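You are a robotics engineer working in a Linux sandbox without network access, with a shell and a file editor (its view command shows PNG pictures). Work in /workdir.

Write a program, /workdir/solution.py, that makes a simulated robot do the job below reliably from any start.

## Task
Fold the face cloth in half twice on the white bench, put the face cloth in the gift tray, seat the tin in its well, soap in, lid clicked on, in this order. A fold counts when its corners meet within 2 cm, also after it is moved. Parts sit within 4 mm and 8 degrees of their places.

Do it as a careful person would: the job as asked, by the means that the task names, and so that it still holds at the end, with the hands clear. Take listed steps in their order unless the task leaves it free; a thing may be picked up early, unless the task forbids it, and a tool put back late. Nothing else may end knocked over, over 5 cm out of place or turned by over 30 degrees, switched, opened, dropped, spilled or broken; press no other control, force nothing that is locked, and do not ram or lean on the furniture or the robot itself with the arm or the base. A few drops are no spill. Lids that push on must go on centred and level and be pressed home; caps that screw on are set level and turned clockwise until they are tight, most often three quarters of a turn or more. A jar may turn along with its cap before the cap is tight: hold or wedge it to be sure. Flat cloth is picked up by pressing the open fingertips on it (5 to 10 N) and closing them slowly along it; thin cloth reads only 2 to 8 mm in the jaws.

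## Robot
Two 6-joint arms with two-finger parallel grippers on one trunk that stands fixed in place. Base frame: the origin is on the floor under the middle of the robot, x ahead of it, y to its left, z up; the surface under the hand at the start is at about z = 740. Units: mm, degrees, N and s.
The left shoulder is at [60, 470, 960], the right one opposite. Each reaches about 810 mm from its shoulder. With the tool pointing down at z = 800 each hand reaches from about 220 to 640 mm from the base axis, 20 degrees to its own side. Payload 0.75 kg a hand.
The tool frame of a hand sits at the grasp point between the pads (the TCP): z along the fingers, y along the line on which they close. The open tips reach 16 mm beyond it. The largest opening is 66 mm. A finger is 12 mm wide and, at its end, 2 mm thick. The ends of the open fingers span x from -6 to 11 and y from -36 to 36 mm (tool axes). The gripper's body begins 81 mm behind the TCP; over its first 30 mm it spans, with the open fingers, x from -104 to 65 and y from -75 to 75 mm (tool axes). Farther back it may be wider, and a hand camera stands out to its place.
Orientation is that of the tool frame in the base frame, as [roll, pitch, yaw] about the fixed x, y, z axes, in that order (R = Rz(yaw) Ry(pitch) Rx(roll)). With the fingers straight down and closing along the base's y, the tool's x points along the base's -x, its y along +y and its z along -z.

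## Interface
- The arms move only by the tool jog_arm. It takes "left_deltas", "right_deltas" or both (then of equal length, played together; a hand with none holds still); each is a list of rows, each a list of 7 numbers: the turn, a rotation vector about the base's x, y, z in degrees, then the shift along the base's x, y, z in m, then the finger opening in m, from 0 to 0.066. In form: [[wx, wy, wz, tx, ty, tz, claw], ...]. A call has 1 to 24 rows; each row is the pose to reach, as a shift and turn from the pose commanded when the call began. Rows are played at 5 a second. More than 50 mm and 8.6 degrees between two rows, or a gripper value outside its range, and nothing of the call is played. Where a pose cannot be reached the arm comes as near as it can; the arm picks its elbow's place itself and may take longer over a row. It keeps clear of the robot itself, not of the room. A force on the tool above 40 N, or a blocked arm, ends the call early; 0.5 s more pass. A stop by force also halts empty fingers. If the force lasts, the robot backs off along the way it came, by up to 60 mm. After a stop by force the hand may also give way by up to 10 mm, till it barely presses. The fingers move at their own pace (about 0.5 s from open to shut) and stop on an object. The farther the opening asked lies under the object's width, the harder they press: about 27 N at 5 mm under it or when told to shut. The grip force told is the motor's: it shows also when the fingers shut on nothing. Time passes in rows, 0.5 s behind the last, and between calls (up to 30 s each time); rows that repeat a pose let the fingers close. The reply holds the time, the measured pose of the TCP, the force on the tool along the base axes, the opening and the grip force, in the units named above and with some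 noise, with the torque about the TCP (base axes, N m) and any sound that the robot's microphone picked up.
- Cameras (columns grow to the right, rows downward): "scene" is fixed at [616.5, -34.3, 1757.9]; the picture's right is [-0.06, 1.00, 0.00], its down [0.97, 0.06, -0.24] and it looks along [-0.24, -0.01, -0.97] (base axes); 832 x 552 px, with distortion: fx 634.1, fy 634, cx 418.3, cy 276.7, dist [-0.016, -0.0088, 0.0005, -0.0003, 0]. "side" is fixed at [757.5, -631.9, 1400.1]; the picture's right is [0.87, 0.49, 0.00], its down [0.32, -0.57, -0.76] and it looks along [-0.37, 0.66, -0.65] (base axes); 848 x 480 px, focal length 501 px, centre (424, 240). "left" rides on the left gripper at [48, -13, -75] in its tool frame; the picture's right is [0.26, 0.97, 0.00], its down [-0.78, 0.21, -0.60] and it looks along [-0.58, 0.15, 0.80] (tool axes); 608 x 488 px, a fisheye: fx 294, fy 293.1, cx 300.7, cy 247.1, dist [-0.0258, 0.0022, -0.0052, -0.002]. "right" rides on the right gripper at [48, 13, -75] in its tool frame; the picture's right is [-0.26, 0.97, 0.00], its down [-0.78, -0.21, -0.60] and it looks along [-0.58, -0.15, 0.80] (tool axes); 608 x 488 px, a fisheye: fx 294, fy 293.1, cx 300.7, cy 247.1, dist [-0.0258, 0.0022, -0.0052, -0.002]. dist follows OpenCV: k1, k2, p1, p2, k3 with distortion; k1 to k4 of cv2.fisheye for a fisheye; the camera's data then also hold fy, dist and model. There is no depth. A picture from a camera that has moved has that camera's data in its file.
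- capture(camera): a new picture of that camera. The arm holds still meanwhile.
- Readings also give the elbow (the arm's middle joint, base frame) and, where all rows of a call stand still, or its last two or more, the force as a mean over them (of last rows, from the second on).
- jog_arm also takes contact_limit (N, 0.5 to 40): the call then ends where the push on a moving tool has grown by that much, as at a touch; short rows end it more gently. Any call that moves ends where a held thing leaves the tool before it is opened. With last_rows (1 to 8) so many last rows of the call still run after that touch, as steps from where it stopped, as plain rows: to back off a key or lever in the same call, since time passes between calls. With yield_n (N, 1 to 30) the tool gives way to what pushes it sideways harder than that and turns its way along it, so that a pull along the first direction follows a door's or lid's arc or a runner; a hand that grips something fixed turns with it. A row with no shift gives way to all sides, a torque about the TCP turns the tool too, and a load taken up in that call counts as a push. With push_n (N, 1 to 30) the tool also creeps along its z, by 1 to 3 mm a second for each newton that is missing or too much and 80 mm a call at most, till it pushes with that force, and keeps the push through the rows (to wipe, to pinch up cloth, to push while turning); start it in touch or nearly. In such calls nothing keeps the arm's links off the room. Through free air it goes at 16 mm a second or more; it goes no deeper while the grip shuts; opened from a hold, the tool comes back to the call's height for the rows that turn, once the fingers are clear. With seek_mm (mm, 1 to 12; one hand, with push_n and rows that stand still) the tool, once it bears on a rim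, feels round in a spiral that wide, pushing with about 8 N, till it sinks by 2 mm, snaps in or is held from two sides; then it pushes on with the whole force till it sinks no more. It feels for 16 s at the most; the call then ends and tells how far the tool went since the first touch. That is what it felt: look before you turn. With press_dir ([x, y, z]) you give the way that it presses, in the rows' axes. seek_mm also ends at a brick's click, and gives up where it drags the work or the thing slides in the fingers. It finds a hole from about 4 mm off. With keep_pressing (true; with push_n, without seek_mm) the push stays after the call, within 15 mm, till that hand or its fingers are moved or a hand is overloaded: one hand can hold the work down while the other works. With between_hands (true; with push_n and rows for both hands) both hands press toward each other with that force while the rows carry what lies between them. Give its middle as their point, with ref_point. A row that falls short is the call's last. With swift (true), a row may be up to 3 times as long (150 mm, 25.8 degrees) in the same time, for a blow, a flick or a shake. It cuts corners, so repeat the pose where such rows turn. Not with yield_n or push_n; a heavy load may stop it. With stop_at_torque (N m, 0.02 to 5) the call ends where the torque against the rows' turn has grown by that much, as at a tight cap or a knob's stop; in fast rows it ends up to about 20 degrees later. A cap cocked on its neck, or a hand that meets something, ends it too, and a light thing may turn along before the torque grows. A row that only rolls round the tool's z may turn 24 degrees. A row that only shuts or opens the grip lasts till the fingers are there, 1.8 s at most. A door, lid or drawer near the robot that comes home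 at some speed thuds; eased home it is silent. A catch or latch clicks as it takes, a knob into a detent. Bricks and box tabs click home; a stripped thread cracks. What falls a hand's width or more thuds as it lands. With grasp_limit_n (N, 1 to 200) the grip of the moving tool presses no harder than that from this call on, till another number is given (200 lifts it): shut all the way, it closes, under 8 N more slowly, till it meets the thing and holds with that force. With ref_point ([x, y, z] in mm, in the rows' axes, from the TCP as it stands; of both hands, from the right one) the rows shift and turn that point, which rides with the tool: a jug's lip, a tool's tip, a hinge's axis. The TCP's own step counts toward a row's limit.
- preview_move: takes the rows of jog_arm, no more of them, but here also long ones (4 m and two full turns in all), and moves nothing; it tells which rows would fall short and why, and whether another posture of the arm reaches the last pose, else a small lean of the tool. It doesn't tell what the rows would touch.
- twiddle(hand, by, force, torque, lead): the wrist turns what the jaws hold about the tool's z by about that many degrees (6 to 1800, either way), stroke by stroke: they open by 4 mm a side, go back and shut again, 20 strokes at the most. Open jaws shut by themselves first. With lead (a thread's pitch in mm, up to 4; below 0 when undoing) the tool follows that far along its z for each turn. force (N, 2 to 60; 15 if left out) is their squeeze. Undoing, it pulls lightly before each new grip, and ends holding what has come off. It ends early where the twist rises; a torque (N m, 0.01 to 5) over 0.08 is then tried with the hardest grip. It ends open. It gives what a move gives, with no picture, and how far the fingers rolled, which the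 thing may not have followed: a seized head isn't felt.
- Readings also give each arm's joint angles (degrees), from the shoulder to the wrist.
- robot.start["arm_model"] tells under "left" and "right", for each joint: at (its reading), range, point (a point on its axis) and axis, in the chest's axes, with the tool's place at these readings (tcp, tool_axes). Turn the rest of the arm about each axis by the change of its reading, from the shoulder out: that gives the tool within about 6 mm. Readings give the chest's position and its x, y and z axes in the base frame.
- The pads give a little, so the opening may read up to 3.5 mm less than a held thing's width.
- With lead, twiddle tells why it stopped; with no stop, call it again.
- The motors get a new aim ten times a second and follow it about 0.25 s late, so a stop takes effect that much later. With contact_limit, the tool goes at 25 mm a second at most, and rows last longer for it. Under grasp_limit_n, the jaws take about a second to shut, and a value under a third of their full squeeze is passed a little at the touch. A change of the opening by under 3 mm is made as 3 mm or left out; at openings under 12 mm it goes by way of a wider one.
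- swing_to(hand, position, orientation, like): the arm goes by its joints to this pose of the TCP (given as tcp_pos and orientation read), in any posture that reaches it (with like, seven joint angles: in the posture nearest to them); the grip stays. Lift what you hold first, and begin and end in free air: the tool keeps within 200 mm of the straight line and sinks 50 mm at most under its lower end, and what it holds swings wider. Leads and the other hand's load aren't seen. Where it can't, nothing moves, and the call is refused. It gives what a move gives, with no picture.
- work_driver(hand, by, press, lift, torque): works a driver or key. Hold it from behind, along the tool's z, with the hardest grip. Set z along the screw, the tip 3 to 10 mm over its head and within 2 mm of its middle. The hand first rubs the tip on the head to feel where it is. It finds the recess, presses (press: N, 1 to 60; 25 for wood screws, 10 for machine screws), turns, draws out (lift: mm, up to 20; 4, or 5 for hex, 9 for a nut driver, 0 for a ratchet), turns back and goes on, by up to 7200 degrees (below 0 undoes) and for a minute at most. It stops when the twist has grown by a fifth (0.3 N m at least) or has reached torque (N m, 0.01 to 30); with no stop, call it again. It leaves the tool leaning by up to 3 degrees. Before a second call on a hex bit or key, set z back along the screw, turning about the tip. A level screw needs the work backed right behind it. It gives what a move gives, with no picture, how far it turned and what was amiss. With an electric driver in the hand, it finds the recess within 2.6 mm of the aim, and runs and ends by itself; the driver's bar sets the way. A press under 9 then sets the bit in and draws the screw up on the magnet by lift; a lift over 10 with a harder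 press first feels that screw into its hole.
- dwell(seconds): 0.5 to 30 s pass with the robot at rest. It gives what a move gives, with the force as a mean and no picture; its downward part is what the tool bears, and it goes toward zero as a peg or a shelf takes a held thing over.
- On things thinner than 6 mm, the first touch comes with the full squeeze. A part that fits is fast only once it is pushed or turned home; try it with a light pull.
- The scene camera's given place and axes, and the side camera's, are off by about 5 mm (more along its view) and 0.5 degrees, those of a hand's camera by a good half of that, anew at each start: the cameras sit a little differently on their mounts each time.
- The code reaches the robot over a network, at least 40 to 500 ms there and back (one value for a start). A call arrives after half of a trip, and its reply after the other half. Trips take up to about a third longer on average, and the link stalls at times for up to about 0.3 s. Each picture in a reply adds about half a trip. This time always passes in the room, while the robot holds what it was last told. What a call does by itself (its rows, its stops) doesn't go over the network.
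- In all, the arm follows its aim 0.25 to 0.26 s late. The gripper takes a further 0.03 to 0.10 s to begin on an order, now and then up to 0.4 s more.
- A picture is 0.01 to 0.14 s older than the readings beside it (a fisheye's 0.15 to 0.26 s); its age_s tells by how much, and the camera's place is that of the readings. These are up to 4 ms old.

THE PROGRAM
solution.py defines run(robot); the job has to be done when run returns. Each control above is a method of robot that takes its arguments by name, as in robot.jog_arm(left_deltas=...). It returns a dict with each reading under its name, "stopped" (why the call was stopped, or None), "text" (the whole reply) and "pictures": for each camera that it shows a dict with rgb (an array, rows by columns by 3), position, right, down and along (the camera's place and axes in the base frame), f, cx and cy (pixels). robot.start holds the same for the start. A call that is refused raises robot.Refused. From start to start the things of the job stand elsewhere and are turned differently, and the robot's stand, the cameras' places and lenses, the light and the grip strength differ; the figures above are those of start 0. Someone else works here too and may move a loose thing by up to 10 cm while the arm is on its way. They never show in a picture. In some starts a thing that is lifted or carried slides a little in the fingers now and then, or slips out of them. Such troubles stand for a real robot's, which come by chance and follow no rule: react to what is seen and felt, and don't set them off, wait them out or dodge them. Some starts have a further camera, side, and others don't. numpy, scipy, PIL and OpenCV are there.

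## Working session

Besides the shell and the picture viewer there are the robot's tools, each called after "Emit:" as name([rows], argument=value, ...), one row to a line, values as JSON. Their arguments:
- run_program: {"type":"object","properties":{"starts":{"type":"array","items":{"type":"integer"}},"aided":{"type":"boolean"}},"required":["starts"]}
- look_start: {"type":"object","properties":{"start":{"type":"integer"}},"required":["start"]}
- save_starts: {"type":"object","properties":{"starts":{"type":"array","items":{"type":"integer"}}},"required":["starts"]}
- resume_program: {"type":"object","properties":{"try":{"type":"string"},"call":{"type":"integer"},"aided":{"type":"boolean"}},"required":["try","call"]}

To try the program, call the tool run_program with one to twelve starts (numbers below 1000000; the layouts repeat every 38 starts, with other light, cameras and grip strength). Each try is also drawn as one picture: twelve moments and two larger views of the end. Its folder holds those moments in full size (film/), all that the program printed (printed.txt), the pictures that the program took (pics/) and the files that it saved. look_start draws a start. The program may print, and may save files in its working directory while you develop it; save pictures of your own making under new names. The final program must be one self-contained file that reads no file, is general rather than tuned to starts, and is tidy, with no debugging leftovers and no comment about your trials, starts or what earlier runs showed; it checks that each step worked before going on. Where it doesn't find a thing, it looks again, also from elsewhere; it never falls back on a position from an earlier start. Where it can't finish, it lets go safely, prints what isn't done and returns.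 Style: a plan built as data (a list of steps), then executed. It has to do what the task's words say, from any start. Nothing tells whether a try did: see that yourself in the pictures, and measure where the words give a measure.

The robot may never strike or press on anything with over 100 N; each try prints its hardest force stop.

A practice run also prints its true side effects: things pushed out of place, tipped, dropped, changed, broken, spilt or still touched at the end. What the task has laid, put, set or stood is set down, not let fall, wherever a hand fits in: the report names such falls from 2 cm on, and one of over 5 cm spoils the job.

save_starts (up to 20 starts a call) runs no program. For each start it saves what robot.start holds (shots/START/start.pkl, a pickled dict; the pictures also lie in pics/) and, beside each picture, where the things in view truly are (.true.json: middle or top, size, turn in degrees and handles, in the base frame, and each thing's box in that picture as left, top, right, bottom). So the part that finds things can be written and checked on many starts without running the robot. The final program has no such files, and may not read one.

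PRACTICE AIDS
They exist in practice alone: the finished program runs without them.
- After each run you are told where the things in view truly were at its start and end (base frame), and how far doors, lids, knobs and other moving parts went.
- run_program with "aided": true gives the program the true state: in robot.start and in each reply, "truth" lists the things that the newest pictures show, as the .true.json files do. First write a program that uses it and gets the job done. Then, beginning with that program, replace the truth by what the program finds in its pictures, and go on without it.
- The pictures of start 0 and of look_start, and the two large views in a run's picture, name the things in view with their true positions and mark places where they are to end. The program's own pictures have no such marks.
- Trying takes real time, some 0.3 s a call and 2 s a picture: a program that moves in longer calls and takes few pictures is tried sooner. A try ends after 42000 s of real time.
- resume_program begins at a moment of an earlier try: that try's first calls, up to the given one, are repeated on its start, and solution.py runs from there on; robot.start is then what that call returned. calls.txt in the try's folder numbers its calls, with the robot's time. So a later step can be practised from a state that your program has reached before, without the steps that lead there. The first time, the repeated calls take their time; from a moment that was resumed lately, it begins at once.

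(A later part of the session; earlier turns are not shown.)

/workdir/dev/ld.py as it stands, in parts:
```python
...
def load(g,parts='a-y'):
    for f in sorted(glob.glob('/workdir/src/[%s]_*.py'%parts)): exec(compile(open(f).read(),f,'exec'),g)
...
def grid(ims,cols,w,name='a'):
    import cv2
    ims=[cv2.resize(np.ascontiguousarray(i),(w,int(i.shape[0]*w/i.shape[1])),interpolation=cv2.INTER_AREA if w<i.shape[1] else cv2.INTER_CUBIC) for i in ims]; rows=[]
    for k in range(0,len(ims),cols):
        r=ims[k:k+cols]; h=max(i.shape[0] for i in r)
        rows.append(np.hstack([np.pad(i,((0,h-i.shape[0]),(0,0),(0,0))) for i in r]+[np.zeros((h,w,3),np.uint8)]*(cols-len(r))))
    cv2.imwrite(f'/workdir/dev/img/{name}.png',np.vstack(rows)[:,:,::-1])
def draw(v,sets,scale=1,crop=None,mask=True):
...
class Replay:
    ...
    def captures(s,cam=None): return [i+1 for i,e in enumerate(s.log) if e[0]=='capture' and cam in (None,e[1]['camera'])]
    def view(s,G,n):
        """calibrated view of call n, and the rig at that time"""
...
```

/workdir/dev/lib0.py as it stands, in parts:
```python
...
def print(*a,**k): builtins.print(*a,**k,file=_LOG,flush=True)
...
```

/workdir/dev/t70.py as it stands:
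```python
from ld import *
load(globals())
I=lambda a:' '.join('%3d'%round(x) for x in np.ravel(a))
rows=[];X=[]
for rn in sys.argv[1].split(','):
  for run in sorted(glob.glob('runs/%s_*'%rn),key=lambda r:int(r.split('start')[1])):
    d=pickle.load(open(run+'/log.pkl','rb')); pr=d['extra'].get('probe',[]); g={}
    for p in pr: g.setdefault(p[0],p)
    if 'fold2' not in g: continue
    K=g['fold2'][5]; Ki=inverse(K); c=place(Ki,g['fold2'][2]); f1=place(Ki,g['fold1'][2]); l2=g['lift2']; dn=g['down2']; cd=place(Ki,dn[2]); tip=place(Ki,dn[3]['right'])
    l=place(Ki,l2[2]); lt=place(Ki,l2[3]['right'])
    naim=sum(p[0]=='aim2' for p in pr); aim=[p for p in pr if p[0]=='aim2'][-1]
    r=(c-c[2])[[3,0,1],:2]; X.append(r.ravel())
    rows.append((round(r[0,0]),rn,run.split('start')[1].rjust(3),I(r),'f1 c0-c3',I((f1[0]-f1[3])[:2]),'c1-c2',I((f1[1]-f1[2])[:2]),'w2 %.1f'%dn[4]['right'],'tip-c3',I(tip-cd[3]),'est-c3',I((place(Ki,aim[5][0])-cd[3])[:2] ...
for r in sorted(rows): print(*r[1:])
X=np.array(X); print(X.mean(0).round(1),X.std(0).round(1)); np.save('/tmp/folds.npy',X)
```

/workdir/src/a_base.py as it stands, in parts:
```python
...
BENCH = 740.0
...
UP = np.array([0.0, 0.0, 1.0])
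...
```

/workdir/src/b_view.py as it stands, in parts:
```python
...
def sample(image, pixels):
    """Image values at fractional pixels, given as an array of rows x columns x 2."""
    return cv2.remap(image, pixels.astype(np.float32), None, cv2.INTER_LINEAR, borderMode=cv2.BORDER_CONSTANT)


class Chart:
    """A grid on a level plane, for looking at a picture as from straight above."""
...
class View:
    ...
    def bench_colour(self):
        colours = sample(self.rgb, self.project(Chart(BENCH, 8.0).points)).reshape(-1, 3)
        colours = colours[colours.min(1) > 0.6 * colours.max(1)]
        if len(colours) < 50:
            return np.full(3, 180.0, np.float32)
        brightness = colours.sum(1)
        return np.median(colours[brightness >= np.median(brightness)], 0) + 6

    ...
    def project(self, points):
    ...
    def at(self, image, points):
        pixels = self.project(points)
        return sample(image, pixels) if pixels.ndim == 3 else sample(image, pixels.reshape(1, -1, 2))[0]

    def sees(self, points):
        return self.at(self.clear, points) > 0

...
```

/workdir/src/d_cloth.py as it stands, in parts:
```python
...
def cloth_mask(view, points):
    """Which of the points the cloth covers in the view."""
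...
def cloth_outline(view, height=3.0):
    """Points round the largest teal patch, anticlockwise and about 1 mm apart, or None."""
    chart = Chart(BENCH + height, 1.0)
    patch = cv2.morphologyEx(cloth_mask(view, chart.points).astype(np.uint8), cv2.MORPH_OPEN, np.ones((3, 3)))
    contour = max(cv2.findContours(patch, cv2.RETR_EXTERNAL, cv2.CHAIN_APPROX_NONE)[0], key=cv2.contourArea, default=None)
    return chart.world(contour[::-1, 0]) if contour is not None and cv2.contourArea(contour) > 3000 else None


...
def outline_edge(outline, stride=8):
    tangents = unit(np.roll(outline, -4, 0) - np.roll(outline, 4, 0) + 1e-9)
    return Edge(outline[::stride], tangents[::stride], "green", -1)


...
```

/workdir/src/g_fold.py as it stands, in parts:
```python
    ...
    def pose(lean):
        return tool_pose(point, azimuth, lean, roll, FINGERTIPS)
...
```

```bash
cd /workdir; cat > dev/t72.py <<'E'
from ld import *
load(globals()); note=print
ims=[]
for st in (77,93,113):
    R=Replay('033_start%d'%st); n=R.captures('left')[-1]; s=R.captures('scene')[-1]
    v,rig=R.view(globals(),n); sv,_=R.view(globals(),s); o=cloth_outline(sv)
    e=outline_edge(o,2); pairs=e.points+np.cross(e.tangents,UP)*np.array([-11,11])[:,None,None]
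    near=rig.left.pose[:3,3]
    ch=(np.linalg.norm(e.points-near,axis=1)<100)&v.sees(pairs).all(0)
    print(st,v.bench_colour(),np.median(v.at(v.teal,pairs)[:,ch],1),np.median(v.at(v.green,pairs)[:,ch],1),cloth_mask(v,pairs)[:,ch].sum(1),rig.left.joints)
    ims.append(draw(v,[(pairs[0],(255,0,0)),(pairs[1],(0,0,255))]))
grid(ims,3,500)
E
python3 dev/t72.py
```

```text
77 [157.85 154.97 146.68] [ 0.19 -0.04] [ 0.24 -0.08] [0 0] [66.55 63.22 43.8  -2.5  48.6  -7.77]
93 [140.91 142.38 138.82] [0.2  0.02] [0.22 0.03] [0 0] [ 71.62  66.04  42.05 -11.76  40.53   6.08]
113 [117.82 135.46 134.7 ] [ 0.16 -0.07] [ 0.19 -0.16] [0 0] [ 59.06  63.74  43.85  13.1   45.42 -40.82]
```

View /workdir/dev/img/a.png

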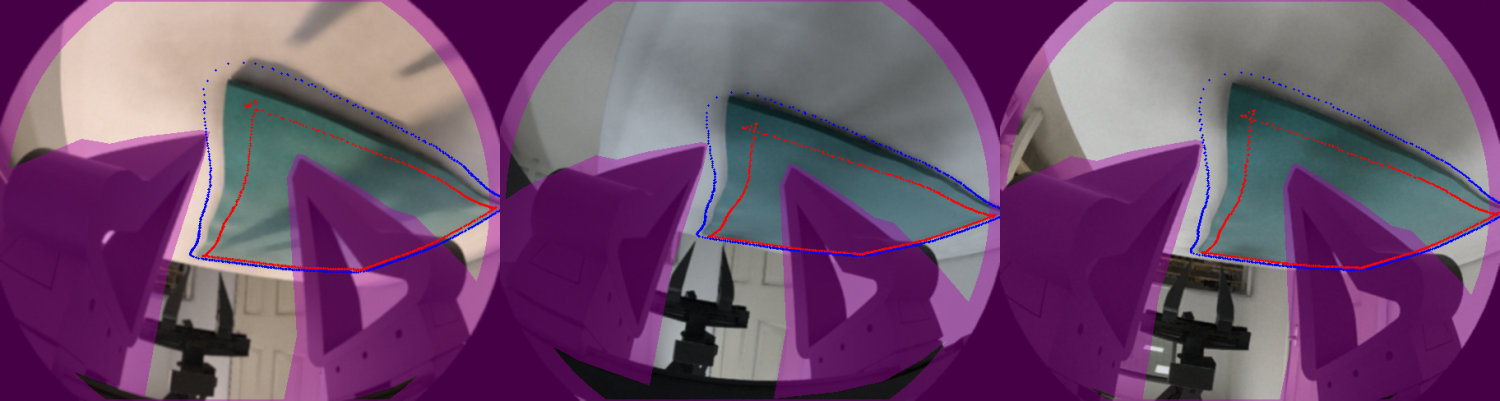

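```bash
cd /workdir; cat > dev/t73.py <<'E'
from ld import *
load(globals()); note=lambda *a:None
def newc(self):
    pixels=self.project(Chart(BENCH,8.0).points)
    area=np.abs(np.cross(*np.gradient(pixels,axis=(0,1)))).ravel()
    colours=sample(self.rgb,pixels).reshape(-1,3)
    ok=(colours.min(1)>0.6*colours.max(1))&(sample(self.clear,pixels).ravel()>0)
    colours,area=colours[ok],area[ok]
    order=np.argsort(-colours.sum(1)); cum=np.cumsum(area[order]); 
    pick=order[np.searchsorted(cum,np.linspace(0.05,0.5,40)*cum[-1])]
    return np.median(colours[pick],0)+6
rows=[]
for run in sorted(glob.glob('runs/033_*'))+sorted(glob.glob('runs/028_*'))[:6]:
    R=Replay(run[5:]); sv,_=R.view(globals(),R.captures('scene')[0])
    out=[]
    for n in R.captures():
        cam=R.log[n-1][1]['camera']
        v,rig=R.view(globals(),n)
        r=[]
        for b in (v.bench_colour(),newc(v)):
            red,green,blue=np.moveaxis((v.rgb+6)/b,2,0); teal=(green-red)/(green+red)
            r.append((np.log(b[1]/b[0]),np.log(b[2]/b[0]),b.mean()))
        out.append((cam[0],)+r[0]+r[1])
    for cam in 'slr':
        a=np.array([o[1:] for o in out if o[0]==cam])
        print(run[5:],cam,len(a),'old',a[:,:2].min(0),a[:,:2].max(0),int(a[:,2].min()),int(a[:,2].max()),'new',a[:,3:5].min(0),a[:,3:5].max(0),int(a[:,5].min()),int(a[:,5].max()))
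E
python3 dev/t73.py 2>&1 | grep -v Deprec | grep -v "area="
```

```text
033_start105 s 11 old [-0.07 -0.17] [-0.07 -0.16] 188 194 new [-0.08 -0.17] [-0.07 -0.16] 188 193
033_start105 l 20 old [-0.03 -0.15] [ 0.08 -0.03] 80 196 new [-0.05 -0.13] [-0.03 -0.08] 140 197
033_start105 r 9 old [-0.14 -0.29] [-0.13 -0.26] 43 198 new [-0.13 -0.27] [-0.12 -0.26] 155 206
033_start109 s 11 old [-0.06 -0.11] [-0.06 -0.09] 170 178 new [-0.08 -0.14] [-0.06 -0.09] 170 177
033_start109 l 19 old [-0.04 -0.12] [ 0.01 -0.01] 86 197 new [-0.01 -0.03] [0.23 0.24] 111 194
033_start109 r 7 old [-0.07 -0.12] [ 0.   -0.03] 48 176 new [-0.03 -0.05] [-0.02 -0.04] 164 188
033_start111 s 11 old [-0.06 -0.09] [-0.06 -0.09] 234 239 new [-0.06 -0.09] [-0.06 -0.08] 233 238
033_start111 l 17 old [-0.02 -0.12] [0.12 0.17] 75 236 new [-0.05 -0.07] [0.07 0.11] 159 229
033_start111 r 6 old [ 0.01 -0.  ] [0.02 0.03] 46 237 new [0.02 0.02] [0.02 0.04] 183 245
033_start112 s 11 old [-0.04 -0.06] [-0.04 -0.06] 159 165 new [-0.05 -0.07] [-0.04 -0.05] 159 164
033_start112 l 19 old [-0.04 -0.1 ] [-0.01 -0.04] 112 232 new [-0.04 -0.08] [-0.02 -0.03] 174 229
033_start112 r 8 old [-0.04 -0.07] [-0.02 -0.05] 36 175 new [-0.03 -0.05] [-0.02 -0.05] 154 183
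033_start113 s 4 old [-0.03 -0.06] [-0.03 -0.06] 209 209 new [-0.03 -0.06] [-0.02 -0.06] 207 208
033_start113 l 4 old [-0.   -0.02] [0.14 0.13] 129 194 new [ 0.   -0.02] [ 0.   -0.01] 159 194
033_start113 r 3 old [0. 0.] [0.01 0.  ] 185 210 new [0.01 0.01] [0.01 0.01] 191 219
033_start77 s 4 old [-0.1  -0.18] [-0.1  -0.18] 210 212 new [-0.1  -0.18] [-0.09 -0.17] 201 203
033_start77 l 4 old [-0.1  -0.16] [-0.02 -0.07] 144 203 new [-0.12 -0.2 ] [-0.1  -0.15] 161 205
033_start77 r 3 old [-0.03 -0.07] [-0.02 -0.04] 165 186 new [-0.04 -0.09] [-0.03 -0.08] 187 199
033_start82 s 11 old [-0.05 -0.07] [-0.05 -0.07] 203 211 new [-0.05 -0.08] [-0.05 -0.07] 202 208
033_start82 l 18 old [-0.05 -0.17] [0.04 0.03] 72 220 new [-0.05 -0.1 ] [-0.04 -0.06] 140 228
033_start82 r 7 old [-0.06 -0.11] [-0.   -0.04] 42 205 new [-0.05 -0.1 ] [-0.05 -0.09] 193 212
033_start83 s 11 old [-0.01  0.  ] [-0.01  0.01] 198 204 new [-0.02 -0.  ] [-0.01  0.01] 197 203
033_start83 l 17 old [ 0.01 -0.02] [0.03 0.06] 83 203 new [-0.02 -0.03] [0.03 0.08] 155 200
033_start83 r 6 old [-0.04 -0.03] [0.06 0.09] 45 199 new [-0.01  0.01] [-0.    0.04] 173 206
033_start90 s 11 old [-0.03 -0.08] [-0.03 -0.08] 194 201 new [-0.04 -0.08] [-0.03 -0.07] 194 200
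033_start90 l 18 old [-0.03 -0.14] [0.16 0.15] 74 202 new [-0.1  -0.12] [0.04 0.03] 145 197
033_start90 r 7 old [-0.02 -0.05] [0.17 0.14] 48 212 new [-0.01 -0.04] [-0.   -0.03] 179 225
033_start93 s 4 old [0.03 0.06] [0.04 0.06] 164 165 new [0.03 0.06] [0.04 0.07] 164 165
033_start93 l 4 old [ 0.01 -0.01] [0.04 0.07] 140 169 new [0.02 0.05] [0.04 0.08] 144 170
033_start93 r 3 old [0.04 0.07] [0.04 0.08] 158 167 new [0.04 0.08] [0.04 0.08] 164 174
033_start94 s 11 old [-0.03 -0.04] [-0.02 -0.03] 201 205 new [-0.03 -0.04] [-0.02 -0.02] 200 204
033_start94 l 19 old [-0.04 -0.14] [0.01 0.03] 80 226 new [-0.07 -0.08] [0.08 0.11] 132 209
033_start94 r 8 old [-0.13 -0.24] [-0.06 -0.11] 74 186 new [-0.13 -0.26] [-0.06 -0.11] 179 215
033_start96 s 11 old [-0.07 -0.12] [-0.07 -0.12] 191 194 new [-0.07 -0.13] [-0.06 -0.11] 191 194
033_start96 l 19 old [-0.07 -0.12] [0.12 0.1 ] 89 211 new [-0.07 -0.14] [0.16 0.11] 125 199
033_start96 r 8 old [-0.08 -0.14] [0.08 0.05] 58 195 new [-0.04 -0.07] [-0.03 -0.05] 181 202
028_start102 s 15 old [-0.03 -0.05] [-0.03 -0.05] 170 181 new [-0.03 -0.05] [-0.02 -0.04] 169 180
028_start102 l 37 old [-0.06 -0.16] [-0.02 -0.03] 92 185 new [-0.05 -0.07] [-0.01 -0.01] 143 188
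028_start102 r 7 old [-0.01 -0.03] [0.02 0.02] 40 157 new [0.02 0.02] [0.02 0.03] 135 164
028_start107 s 16 old [0.05 0.11] [0.05 0.11] 189 194 new [0.04 0.1 ] [0.05 0.11] 188 193
028_start107 l 40 old [-0.02 -0.08] [0.04 0.1 ] 73 206 new [-0.01 -0.  ] [0.02 0.07] 149 209
028_start107 r 7 old [-0.01  0.01] [0.02 0.05] 50 188 new [0.01 0.05] [0.02 0.06] 168 200
028_start76 s 16 old [0.02 0.  ] [0.02 0.01] 172 174 new [ 0.01 -0.02] [0.03 0.02] 170 174
028_start76 l 35 old [-0.06 -0.13] [ 0.03 -0.  ] 93 203 new [-0.06 -0.1 ] [0.03 0.02] 124 206
028_start76 r 8 old [-0.04 -0.08] [-0.01 -0.02] 45 175 new [-0.01 -0.04] [ 0. -0.] 159 188
028_start78 s 15 old [-0.01 -0.02] [-0.   -0.01] 165 167 new [-0.01 -0.04] [0. 0.] 163 167
028_start78 l 34 old [-0.04 -0.14] [ 0.04 -0.01] 84 188 new [-0.02 -0.06] [0.02 0.01] 132 190
028_start78 r 7 old [0.01 0.01] [0.18 0.08] 67 164 new [0.02 0.02] [0.03 0.04] 145 168
028_start79 s 18 old [0.01 0.02] [0.01 0.02] 176 180 new [0.01 0.02] [0.01 0.02] 175 179
028_start79 l 43 old [-0.01 -0.06] [0.05 0.03] 94 208 new [ 0.   -0.01] [0.03 0.04] 133 222
028_start79 r 6 old [0.01 0.02] [0.04 0.05] 21 116 new [0.01 0.03] [0.02 0.05] 103 123
028_start80 s 15 old [-0.07 -0.07] [-0.07 -0.07] 194 201 new [-0.07 -0.07] [-0.07 -0.06] 194 200
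028_start80 l 33 old [-0.08 -0.2 ] [-0.05 -0.06] 76 224 new [-0.07 -0.09] [-0.04 -0.05] 165 229
028_start80 r 7 old [-0.06 -0.13] [-0.04 -0.1 ] 54 216 new [-0.06 -0.11] [-0.05 -0.09] 173 225
```

```bash
cd /workdir; cat dev/t71.py dev/t67.py; python3 dev/t70.py 029,030,031,032,033 | cut -c1-170
```

```text
import numpy as np
from scipy.optimize import minimize
X=np.load('/tmp/folds.npy').reshape(-1,3,2)
D=np.array([[-5,-4,-1,-14,-7,-9],[-3,-6,-2,-14,-4,-7],[-5,-7,-1,-9,-5,-3],[-6,-2,0,-7,1,-2],[-8,-2,1,-16,-1,-2],[3,-3,4,-8,-3,-3],[2,-3,2,-14,-6,-3],[-8,-13,-2,-10,-10,-4],[-5,-4,-1,-11,-8,-6],[-4,-5,2,-13,-7,-5],[-13,-14,-4,-18,-9,-5],[-7,-12,-1,-13,-7,-7]],float).reshape(-1,2,3).transpose(0,2,1)
rng=np.random.default_rng(0); N=rng.normal(0,1.5,(len(X),len(D),3,2))
def sp(c):
    c=np.concatenate([c,np.zeros_like(c[...,:1,:])],-2); return np.linalg.norm(c[...,:,None,:]-c[...,None,:,:],axis=-1).max((-1,-2))
def ev(p):
    a=X+p[0]*np.array([[1,0],[1,0],[0,0]])+p[1]*np.array([[.47,1],[.47,1],[0,0]])+p[2]*np.array([[0,0],[0,1],[0,1]])+p[3]*np.array([[0,0],[1,0],[-1,0]])
    b=a[:,None]+D+N+p[4]*np.array([[1,0],[.7,0],[.3,0]])+p[5]*np.array([[0,1],[0,.6],[0,.35]])
    return sp(a)[:,None],sp(b)
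def cost(p,m):
    a,b=ev(p*m); s=lambda x:1/(1+np.exp((x-20)/1.2)); return 1-(s(a)*s(b)).mean()
for m in ([0]*6,[1,1,1,1,0,0],[1,1,1,1,1,0],[1]*6,[0,0,0,0,1,1],[0,0,0,0,1,0]):
    m=np.array(m); r=minimize(cost,np.zeros(6),args=(m,),method='Powell'); a,b=ev(r.x*m); print((r.x*m).round(1),'ok %.2f pre %.2f post %.2f mean %.1f %.1f'%(((a<20)&(b<20)).mean(),(a<20).mean(),(b<20).mean(),a.mean(),b.mean()))
from ld import *
load(globals())
I=lambda a:' '.join('%3d'%round(x) for x in np.ravel(a))
tags=sys.argv[2].split(','); cycles=[int(c) for c in sys.argv[3]]
for run in sorted(glob.glob('runs/%s_*'%sys.argv[1]),key=lambda r:int(r.split('start')[1])):
    st=run.split('start')[1]
    if sys.argv[4:] and st not in sys.argv[4:]: continue
    R=Replay(run[5:]); pr=R.d['extra']['probe']; idx=[i for i,p in enumerate(pr) if p[0]=='fold2']+[len(pr)]
    for cyc,(i,j) in enumerate(zip(idx,idx[1:])):
        if cyc not in cycles: continue
        Q=pr[j-1][7]; print(st,'cyc',cyc,{k:Q[k] for k in('gap','steep','tip3','lean') if k in Q}); K=None; seen=set()
        for p in pr[i:j]:
            if p[5] is not None: K=p[5]
            if p[0] not in tags or p[0] in seen: continue
            seen.add(p[0]); c=place(inverse(K),p[2]); w=p[4]['left']; t=place(inverse(K)@p[8]['left'],[(3.5,w/2+2,16),(3.5,-w/2,16)])
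            print('   %-8s'%p[0],' |'.join(I(c[k]) for k in(3,0,1,2)),'|| lo',I(t[0]),'up',I(t[1,[0,2]]),'w %4.1f'%w,'s %d'%np.linalg.norm(p[2][:,None,:2]-p[2][:,:2],axis=2).max())
032  85 -18  -7 -16  -4 -15  -3 f1 c0-c3   1   2 c1-c2  -4   0 w2 6.0 tip-c3  47 -70  16 est-c3  13   4 c2-tip  16  66  32 c2end-tip -27  77 z  15  22 3
030  79 -13  -6 -13   0 -15  -2 f1 c0-c3   0   6 c1-c2  -2   0 w2 6.6 tip-c3  42 -70  15 est-c3  -1   7 c2-tip  22  61  35 c2end-tip -29  76 z  14  22 2
030  97 -13  -9 -13  -2  -3  -1 f1 c0-c3   2   7 c1-c2 -13   0 w2 6.4 tip-c3  43 -66  15 est-c3   2   8 c2-tip   7  62  38 c2end-tip -30  76 z  15  22 2
033 109 -11   1 -23  -8   0  -5 f1 c0-c3 -11 -14 c1-c2 -21  -2 w2 6.3 tip-c3  40 -75  16 est-c3   5   1 c2-tip  21  64  26 c2end-tip -28  72 z  16  23 3
031  85  -6  -1  -9  -5 -12  -4 f1 c0-c3  -5  -5 c1-c2  -7  -2 w2 6.0 tip-c3  40 -74  17 est-c3   1  -2 c2-tip  11  67  32 c2end-tip -34  75 z  14  22 2
029  88  -5   5 -10   3 -10  -1 f1 c0-c3  -7  -3 c1-c2 -11   1 w2 6.2 tip-c3  39 -73  15 est-c3   0   0 c2-tip  10  53  39 c2end-tip -34  68 z  15  23 2
032  76  -5   5 -10   7 -10  -1 f1 c0-c3  -6   0 c1-c2  -7  -1 w2 6.2 tip-c3  41 -74  17 est-c3   2   3 c2-tip  16  59  32 c2end-tip -36  68 z  15  22 2
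032  79  -5   4 -11   2 -10  -1 f1 c0-c3  -6  -3 c1-c2  -7   1 w2 6.5 tip-c3  39 -77  17 est-c3  -1  -1 c2-tip  20  60  33 c2end-tip -34  73 z  15  22 2
032  92  -5   2 -12  -1 -11   0 f1 c0-c3  -8  -4 c1-c2 -11   2 w2 6.3 tip-c3  44 -71  15 est-c3   3   1 c2-tip  24  62   9 c2end-tip -39  69 z  15  24 2
033  82  -5   4 -11   4 -12  -1 f1 c0-c3  -7  -1 c1-c2  -8   1 w2 6.2 tip-c3  37 -74  17 est-c3  -1   0 c2-tip  13  56  34 c2end-tip -31  69 z  15  23 2
030  89  -4   0 -10  -4 -11  -4 f1 c0-c3  -9  -5 c1-c2  -9  -1 w2 6.6 tip-c3  39 -73  16 est-c3  -2  -2 c2-tip   8  64  32 c2end-tip -35  73 z  14  22 2
030 102  -4   2  -8   0 -10  -3 f1 c0-c3  -6  -2 c1-c2  -8   0 w2 6.6 tip-c3  36 -75  17 est-c3  -3  -3 c2-tip  14  63  35 c2end-tip -32  73 z  15  22 2
031  92  -3  -9  -8  -2 -11  -3 f1 c0-c3  -7   7 c1-c2  -9  -2 w2 6.2 tip-c3  48 -62  17 est-c3   7  11 c2-tip   1  70  29 c2end-tip -45  70 z  15  22 2
033  90  -3   3 -11   2 -12   0 f1 c0-c3 -10  -2 c1-c2 -10   3 w2 6.0 tip-c3  40 -70  15 est-c3  -1   3 c2-tip  21  60  15 c2end-tip -37  67 z  14  24 2
033 111  -2   4  -9   5  -8  -2 f1 c0-c3  -7  -1 c1-c2 -10  -1 w2 5.8 tip-c3  35 -74  16 est-c3  -4  -2 c2-tip  15  61  35 c2end-tip -33  69 z  15  22 2
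029  85  -1   0  -4  -1 -12  -4 f1 c0-c3  -5  -2 c1-c2  -7  -3 w2 6.4 tip-c3  40 -72  17 est-c3   2  -2 c2-tip   0  73  26 c2end-tip -38  71 z  14  22 2
029  89  -1   1  -8  -1  -8  -1 f1 c0-c3 -10  -3 c1-c2 -10   1 w2 6.2 tip-c3  40 -74  16 est-c3  -3  -2 c2-tip  11  57  40 c2end-tip -39  73 z  14  22 2
030  78  -1   1  -9   1  -9  -2 f1 c0-c3  -9  -1 c1-c2 -10   1 w2 6.3 tip-c3  34 -69  19 est-c3  -3   1 c2-tip  14  57  36 c2end-tip -33  68 z  14  22 2
030  88  -1   6  -7   2 -11  -6 f1 c0-c3  -8  -5 c1-c2  -9  -1 w2 6.2 tip-c3  39 -73  15 est-c3  -1  -1 c2-tip  11  52  39 c2end-tip -37  67 z  14  22 2
032  78  -1   1  -9   0 -12  -4 f1 c0-c3  -9  -3 c1-c2 -10   0 w2 6.5 tip-c3  36 -68  17 est-c3  -3  -1 c2-tip  15  57  32 c2end-tip -34  68 z  14  22 2
033 105  -1   6 -10   5  -9   4 f1 c0-c3 -12  -1 c1-c2 -10   6 w2 6.0 tip-c3  39 -68  16 est-c3  -1   4 c2-tip  28  54  16 c2end-tip -38  62 z  15  25 2
029  76   0   8  -8   5  -6   1 f1 c0-c3  -9  -5 c1-c2 -11   1 w2 7.0 tip-c3  37 -75  16 est-c3  -2   1 c2-tip  17  54  35 c2end-tip -37  67 z  15  24 2
030  76   0   9  -7  12 -13   2 f1 c0-c3  -8   2 c1-c2  -8   4 w2 6.2 tip-c3  38 -72  17 est-c3   1   5 c2-tip  25  58   6 c2end-tip -37  63 z  14  25 2
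031  79   0   5  -5   3  -7  -2 f1 c0-c3  -6  -1 c1-c2 -12   0 w2 6.4 tip-c3  38 -72  14 est-c3  -3   0 c2-tip  23  58  28 c2end-tip -36  68 z  15  23 2
031  88   0   8  -1   9 -15   0 f1 c0-c3  -4   0 c1-c2  -6  -4 w2 5.6 tip-c3  39 -76  17 est-c3   3   1 c2-tip  -5  67  28 c2end-tip -40  68 z  14  22 2
032  89   0   3  -7  -2  -9  -2 f1 c0-c3  -9  -6 c1-c2  -8   0 w2 6.2 tip-c3  40 -75  16 est-c3  -2  -2 c2-tip   7  62  37 c2end-tip -40  72 z  14  22 2
032 102   0   1  -5   4 -11  -1 f1 c0-c3  -5   2 c1-c2  -5   2 w2 6.4 tip-c3  38 -76  18 est-c3  -3   1 c2-tip  11  52  43 c2end-tip -38  74 z  13  22 2
030  85   1   4  -7   1  -7  -1 f1 c0-c3 -11  -5 c1-c2 -13   2 w2 6.4 tip-c3  38 -75  17 est-c3  -2  -1 c2-tip  22  55  35 c2end-tip -39  71 z  15  21 2
031  89   1  -3  -7  -8  -7   0 f1 c0-c3 -10  -9 c1-c2 -11   0 w2 6.2 tip-c3  41 -75  16 est-c3  -2  -2 c2-tip  19  67  32 c2end-tip -42  77 z  14  22 2
032  81   1   5  -8   5  -8  -2 f1 c0-c3 -10  -1 c1-c2 -11   1 w2 6.6 tip-c3  36 -71  17 est-c3  -4   1 c2-tip  23  53  33 c2end-tip -36  67 z  14  22 2
032  97   1   2  -7   2  -9   1 f1 c0-c3  -9  -1 c1-c2  -8   3 w2 6.3 tip-c3  38 -71  16 est-c3  -3   1 c2-tip  15  61  30 c2end-tip -37  70 z  14  23 2
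033  83   1   8  -7   6  -8   1 f1 c0-c3  -9  -2 c1-c2 -11   2 w2 6.5 tip-c3  35 -74  17 est-c3  -6  -2 c2-tip  27  62   6 c2end-tip -36  66 z  14  23 2
030  81   2   4  -6   1  -8   0 f1 c0-c3 -10  -6 c1-c2 -10   2 w2 6.6 tip-c3  34 -75  16 est-c3  -2  -2 c2-tip  36  55  10 c2end-tip -35  71 z  15  23 2
031  80   2  -1  -5   1 -11  -2 f1 c0-c3  -8   2 c1-c2  -6   2 w2 6.1 tip-c3  43 -65  16 est-c3   0   5 c2-tip  16  61  23 c2end-tip -45  66 z  14  22 2
032 107   2  11  -7   8  -7   1 f1 c0-c3 -10  -4 c1-c2  -9   1 w2 6.8 tip-c3  38 -76  15 est-c3  -4   0 c2-tip  17  55  35 c2end-tip -39  66 z  15  23 2
029  79   3  10  -5   8  -7   3 f1 c0-c3  -8  -3 c1-c2 -13   4 w2 6.2 tip-c3  34 -78  16 est-c3  -5   0 c2-tip  31  58  10 c2end-tip -37  68 z  14  26 2
031  76   3   6  -5   7  -9   0 f1 c0-c3 -10  -1 c1-c2 -10   3 w2 6.8 tip-c3  39 -67  17 est-c3   0   4 c2-tip  19  59   6 c2end-tip -42  62 z  14  24 2
031  81   3  10  -6   8  -9   2 f1 c0-c3 -11  -4 c1-c2 -11   6 w2 6.6 tip-c3  33 -77  18 est-c3  -5  -1 c2-tip  31  54  13 c2end-tip -36  67 z  14  25 2
029 107   4   9  -8   6  -3   2 f1 c0-c3 -13  -3 c1-c2 -14   2 w2 6.8 tip-c3  34 -77  13 est-c3  -7   0 c2-tip  24  53  36 c2end-tip -36  68 z  15  22 2
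032  88   4   6  -4   4  -7  -3 f1 c0-c3  -9  -3 c1-c2 -13   1 w2 6.4 tip-c3  38 -75  17 est-c3  -2   0 c2-tip  26  53  33 c2end-tip -42  68 z  14  22 2
029  80   5   3  -2   1 -11   0 f1 c0-c3  -9  -3 c1-c2  -8   5 w2 5.8 tip-c3  40 -70  17 est-c3   1   1 c2-tip  21  62   6 c2end-tip -45  67 z  13  23 2
031  78   5   7  -4   5  -7   0 f1 c0-c3 -10  -1 c1-c2 -10   3 w2 6.1 tip-c3  32 -73  17 est-c3  -2   0 c2-tip  23  50  38 c2end-tip -37  66 z  14  23 3
031 107   5   4  -3   5  -9   0 f1 c0-c3  -8   0 c1-c2  -9   4 w2 6.1 tip-c3  39 -72  17 est-c3  -1   2 c2-tip  28  59   9 c2end-tip -44  68 z  13  23 2
032  80   5   5  -3   3 -10   0 f1 c0-c3  -9  -4 c1-c2  -8   6 w2 5.8 tip-c3  41 -68  15 est-c3  -1   1 c2-tip  14  63   7 c2end-tip -46  63 z  14  23 2
029  81   6   7  -6   4  -1   0 f1 c0-c3 -12  -4 c1-c2 -14   2 w2 5.9 tip-c3  31 -81  18 est-c3  -8  -3 c2-tip  36  62  11 c2end-tip -37  74 z  14  23 2
030  92   6   5  -1   7  -8   7 f1 c0-c3  -9   0 c1-c2 -14   4 w2 6.1 tip-c3  48 -67  16 est-c3   4   6 c2-tip  24  57  22 c2end-tip -52  62 z  15  25 2
030 107   6   3  -2   2  -5  -1 f1 c0-c3  -8  -1 c1-c2 -10   0 w2 6.5 tip-c3  36 -72  17 est-c3  -3   0 c2-tip  28  55  31 c2end-tip -42  69 z  14  22 2
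031  97   6  10  -7   8  -4   7 f1 c0-c3 -15  -2 c1-c2 -14   6 w2 6.4 tip-c3  32 -76  15 est-c3  -9  -1 c2-tip  20  66   8 c2end-tip -37  66 z  14  25 2
033  94   6   8  -4   7  -9   0 f1 c0-c3 -11  -2 c1-c2 -11   4 w2 6.5 tip-c3  29 -77  14 est-c3  -7  -2 c2-tip  32  56  13 c2end-tip -32  70 z  13  25 2
029  78   7   3  -2   2  -7  -2 f1 c0-c3 -10  -1 c1-c2 -11   2 w2 6.3 tip-c3  38 -67  15 est-c3  -4   1 c2-tip  22  59  20 c2end-tip -41  63 z  14  23 2
029  97   7   3  -7  -1   0   5 f1 c0-c3 -14  -6 c1-c2 -20   5 w2 5.6 tip-c3  31 -78  16 est-c3  -8  -2 c2-tip  25  55  29 c2end-tip -37  75 z  14  24 2
030  80   7   6  -3   5  -9   1 f1 c0-c3 -11  -1 c1-c2 -10   6 w2 5.8 tip-c3  38 -68  15 est-c3  -2   1 c2-tip  13  63   8 c2end-tip -45  62 z  13  25 2
033 112   7   5  -3   6  -5   3 f1 c0-c3 -11   1 c1-c2 -13   4 w2 6.1 tip-c3  38 -65  17 est-c3  -5   5 c2-tip  25  60   6 c2end-tip -45  62 z  14  24 2
029  92   8   5   1   2  -8  -2 f1 c0-c3  -9  -5 c1-c2 -11   0 w2 6.1 tip-c3  48 -71  18 est-c3   4   1 c2-tip  13  67  17 c2end-tip -56  66 z  13  23 2
029 102   8   4   2   3 -11  -1 f1 c0-c3  -8  -2 c1-c2  -7   3 w2 6.4 tip-c3  32 -74  18 est-c3  -5  -3 c2-tip  31  56   6 c2end-tip -40  69 z  12  24 2
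031 102  10   7   2   7  -9   0 f1 c0-c3  -9   0 c1-c2  -8   3 w2 5.9 tip-c3  33 -74  18 est-c3  -6  -1 c2-tip  23  64   5 c2end-tip -43  67 z  12  23 2
033  96  10   0   1   1  -8   2 f1 c0-c3 -10  -1 c1-c2  -9   6 w2 6.4 tip-c3  46 -66  15 est-c3   1   4 c2-tip  26  54   9 c2end-tip -56  64 z  13  23 2
[ 0.6  3.6 -6.6  2.7 -8.7 -0.4] [5.8 4.3 4.4 4.1 3.3 2.5]
```

```bash
cd /workdir; python3 dev/t67.py 032 fold2,touch3,under3,pinch3,lift3,hang3,down3,open3,carried 0 76 89 97 102; python3 dev/t67.py 033 fold2,under3,pinch3,hang3,down3,open3,carried 0 82 83 94 112
```

```text
76 cyc 0 {'gap': 14, 'steep': 58, 'tip3': -22, 'lean': 2}
   fold2      4   0   3 |  0   1   9 | -1  -7  15 |  9  -6  22 || lo -488 -51 219 up -436 219 w 50.0 s 11
   touch3     6   1   3 |  2   2  10 |  1  -6  15 | 13  -4  26 || lo  -7 -20   2 up  56  17 w 61.9 s 13
   under3    28  -4   2 | 22  -3  10 | 21 -12  16 | 28  -6  43 || lo  29 -23   2 up  49  16 w 22.5 s 11
   pinch3    35  -3  10 | 28  -3  17 | 26 -12  23 | 26  -6  44 || lo  35 -22   9 up  47  18 w 12.5 s 12
   lift3     52 -24  44 | 44 -24  49 | 40 -31  54 | 31 -26  73 || lo  53 -42  44 up  61  55 w 11.6 s 21
   hang3    129 -87 209 |120 -87 214 |115 -96 219 |106 -89 238 || lo 128 -106 209 up 136 220 w 11.6 s 23
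   down3     39  -4  31 | 31  -4  38 | 27 -14  43 | 21  -8  64 || lo  38 -24  31 up  48  41 w 11.6 s 18
   open3     19  -4   7 | 14  -3  18 |  8 -11  25 | 14  -2  48 || lo  18 -23  10 up  66  59 w 65.8 s 13
   carried   -5 -15   3 |-10  -7   8 | -7 -17  14 |  4  -7  21 || lo  18 -20 105 up  65 153 w 65.8 s 15
89 cyc 0 {'gap': 14, 'steep': 58, 'tip3': -22, 'lean': 0}
   fold2      8   3   3 |  1  -2   8 | -1  -2  14 |  8   0  22 || lo -464 -85 218 up -412 218 w 49.9 s 10
   touch3     7   1   3 |  1  -3  11 |  0  -3  16 | 12  -2  29 || lo -12 -25   2 up  51  15 w 62.4 s 12
   under3    30   2   2 | 29   0  10 | 24  -2  21 | 36   4  45 || lo  35 -22   2 up  55  15 w 21.8 s 13
   pinch3    39   4   5 | 34   0  16 | 28  -2  27 | 32   4  45 || lo  39 -21   8 up  52  17 w 12.9 s 12
   lift3     53 -15  40 | 46 -18  50 | 37 -19  58 | 32 -14  77 || lo  53 -39  45 up  61  57 w 11.7 s 21
   hang3    128 -78 208 |121 -81 218 |111 -83 226 |106 -78 245 || lo 127 -103 214 up 134 225 w 11.7 s 22
   down3     35   1  24 | 30  -3  35 | 22  -4  45 | 20   1  64 || lo  36 -22  29 up  46  39 w 11.7 s 15
   open3     14   1   3 | 11   1  17 |  3   1  32 | 15   6  47 || lo  17 -21  10 up  64  58 w 65.5 s 12
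   carried    0   0   3 | -9  -1   7 | -5   0  14 |  6   5  22 || lo  18 -21 106 up  65 154 w 65.5 s 15
97 cyc 0 {'gap': 14, 'steep': 58, 'tip3': -22, 'lean': 12}
   fold2     10   6   3 |  2   6   8 |  0   5  14 |  9   4  23 || lo -465 -117 218 up -413 218 w 50.0 s 10
   touch3    10   6   3 |  3   6   8 |  1   5  14 | 11   4  27 || lo  -9 -23   3 up  53  17 w 62.0 s 10
   under3    24   1   3 | 23   6  13 | 16   2  21 | 31   3  51 || lo  32 -21   3 up  52  16 w 21.4 s 15
   pinch3    33   4   6 | 29   6  19 | 20   1  24 | 30   3  54 || lo  38 -20   9 up  49  17 w 11.3 s 13
   lift3     50 -19  40 | 41 -15  51 | 32 -20  53 | 29 -18  83 || lo  53 -41  46 up  60  56 w 10.6 s 21
   hang3    122 -81 209 |114 -76 221 |104 -81 222 |101 -80 252 || lo 126 -103 215 up 133 226 w 10.6 s 21
   down3     34  -3  20 | 28   3  40 | 18  -2  41 | 20  -4  70 || lo  37 -23  28 up  46  37 w 10.5 s 16
   open3     14   3   7 |  5   3  22 | -1   2  32 |  7   2  51 || lo  17 -21   9 up  66  56 w 65.9 s 15
   carried   -1   5   3 | -5  12   8 | -5   8  14 |  4   9  23 || lo  17 -20 104 up  65 151 w 65.9 s 9
102 cyc 0 {'gap': 15, 'steep': 58, 'tip3': -22, 'lean': 0}
   fold2     11   2   3 |  6   5   9 |  0   0  13 | 11   1  22 || lo -467 -104 218 up -415 217 w 50.4 s 11
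   touch3    11   2   3 |  6   5   9 |  1   0  14 | 13   1  26 || lo  -8 -22   0 up  58  16 w 66.0 s 12
   under3    32   1   3 | 28   5  10 | 25   0  16 | 34   1  54 || lo  30 -21   1 up  54  15 w 26.0 s 9
   pinch3    42   1   9 | 35   5  17 | 33   1  23 | 30   1  53 || lo  38 -20   7 up  50  15 w 12.1 s 12
   lift3     61 -24  46 | 52 -19  52 | 47 -24  56 | 33 -23  83 || lo  58 -44  44 up  67  54 w 11.4 s 28
   hang3    130 -80 217 |121 -76 223 |116 -81 227 |102 -80 254 || lo 128 -103 214 up 136 225 w 11.4 s 28
   down3     41  -7  32 | 33  -2  38 | 29  -7  44 | 20  -7  72 || lo  41 -24  32 up  51  41 w 11.4 s 21
   open3     20  -5  10 | 17   0  20 | 12  -6  25 | 15  -2  55 || lo  21 -23  14 up  71  60 w 66.0 s 8
   carried    0  -7   3 |-10  -4   7 | -5  -3  13 |  8   2  21 || lo  21 -22 108 up  71 154 w 66.0 s 18
82 cyc 0 {'gap': 14.5, 'steep': 58, 'tip3': -32, 'lean': 5}
   fold2      6   4   3 |  0   4   9 | -1  -1  15 | 11   0  23 || lo -514 -97 217 up -462 217 w 50.0 s 12
   under3    19  -1   2 | 17   3  10 | 15  -2  20 | 27   0  45 || lo  28 -22   2 up  48  15 w 22.6 s 12
   pinch3    31   3   8 | 26   4  18 | 23  -3  27 | 25   0  47 || lo  34 -21   9 up  46  17 w 11.8 s 10
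   hang3    135 -74 222 |126 -74 231 |117 -82 234 |107 -89 251 || lo 130 -97 214 up 134 223 w 11.0 s 31
   down3     35  -5  22 | 28  -2  33 | 25  -9  46 | 22  -6  65 || lo  40 -26  29 up  49  38 w 10.8 s 13
   open3     16  -2   8 | 10  -1  18 |  5  -8  30 | 11  -3  51 || lo  20 -25  10 up  68  58 w 66.0 s 12
   carried   -2  -7   3 |-15  -4   6 | -7 -11  13 |  1  -5  22 || lo  21 -24 102 up  69 150 w 66.0 s 16
83 cyc 0 {'gap': 14.5, 'steep': 58, 'tip3': -22, 'lean': 6}
   fold2     10   8   3 |  2   6   9 |  0   1  14 |  8   0  23 || lo -522 -52 218 up -470 217 w 50.2 s 11
   under3    19  -4   3 | 22   7   9 | 18   0  16 | 25  -1  45 || lo  28 -22   0 up  48  14 w 22.9 s 11
   pinch3    26  -8   3 | 29   7  14 | 26   0  21 | 26  -1  45 || lo  35 -22   5 up  46  13 w 11.7 s 15
   hang3    124 -85 216 |129 -74 233 |122 -81 236 |111 -90 256 || lo 129 -102 215 up 135 223 w 10.1 s 23
   down3     27  -9  22 | 30   5  36 | 25  -1  41 | 19  -3  65 || lo  36 -23  31 up  45  39 w  9.9 s 15
   open3     10   0   3 |  9   7  14 |  3   5  27 | 12   7  46 || lo  15 -22  10 up  64  58 w 65.5 s 9
   carried    7   7   3 | -7   6   5 | -6   2  12 |  3   4  22 || lo  15 -22 105 up  63 152 w 65.5 s 14
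94 cyc 0 {'gap': 14.5, 'steep': 58, 'tip3': -22, 'lean': 13}
   fold2     14   5   3 |  4   4   8 | -1  -3  13 |  8  -3  25 || lo -467 -157 221 up -415 221 w 50.3 s 17
   under3    26   3   3 | 29   5   9 | 24  -1  14 | 30  -2  52 || lo  29 -22   2 up  50  16 w 23.9 s 7
   pinch3    30   1   7 | 32   5  14 | 30  -1  21 | 25  -2  49 || lo  37 -22   8 up  47  15 w 10.6 s 9
   hang3    124 -76 223 |128 -74 231 |121 -81 236 |108 -87 259 || lo 126 -99 216 up 132 224 w  9.6 s 23
   down3     30  -5  27 | 30  -5  35 | 26 -11  44 | 17 -10  69 || lo  38 -25  32 up  47  41 w  9.5 s 14
   open3     24   1   3 | 11  -2  16 |  7  -3  25 | 11  -1  46 || lo  18 -24  12 up  66  60 w 65.8 s 17
   carried   24   3   3 | -1   1   3 |  0  -2  10 |  7   0  23 || lo  18 -23 107 up  66 154 w 65.8 s 25
112 cyc 0 {'gap': 14.5, 'steep': 58, 'tip3': -32, 'lean': 0}
   fold2     11   5   3 |  1   7   8 | -1   4  14 |  4   1  24 || lo -485 -80 216 up -433 216 w 49.9 s 12
   under3    24  -1   5 | 22   3  12 | 18   1  19 | 33   3  52 || lo  34 -21   3 up  56  18 w 25.2 s 15
   pinch3    30  -3   9 | 33   6  18 | 29   4  21 | 27   3  51 || lo  41 -20  10 up  51  17 w  9.6 s 9
   hang3    122 -84 209 |126 -81 224 |119 -81 224 | 98 -92 243 || lo 128 -101 206 up 131 213 w  8.7 s 29
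   down3     30  -8  30 | 35   1  39 | 30   1  41 | 21  -1  70 || lo  42 -24  32 up  49  40 w  8.7 s 14
   open3     13   1  12 |  9   6  25 |  5   3  30 |  4  -3  54 || lo  21 -23  12 up  70  60 w 66.1 s 11
   carried    8   4   3 |-13   1   3 | -9   0  11 | -5  -3  21 || lo  23 -24 106 up  71 154 w 66.1 s 21
```

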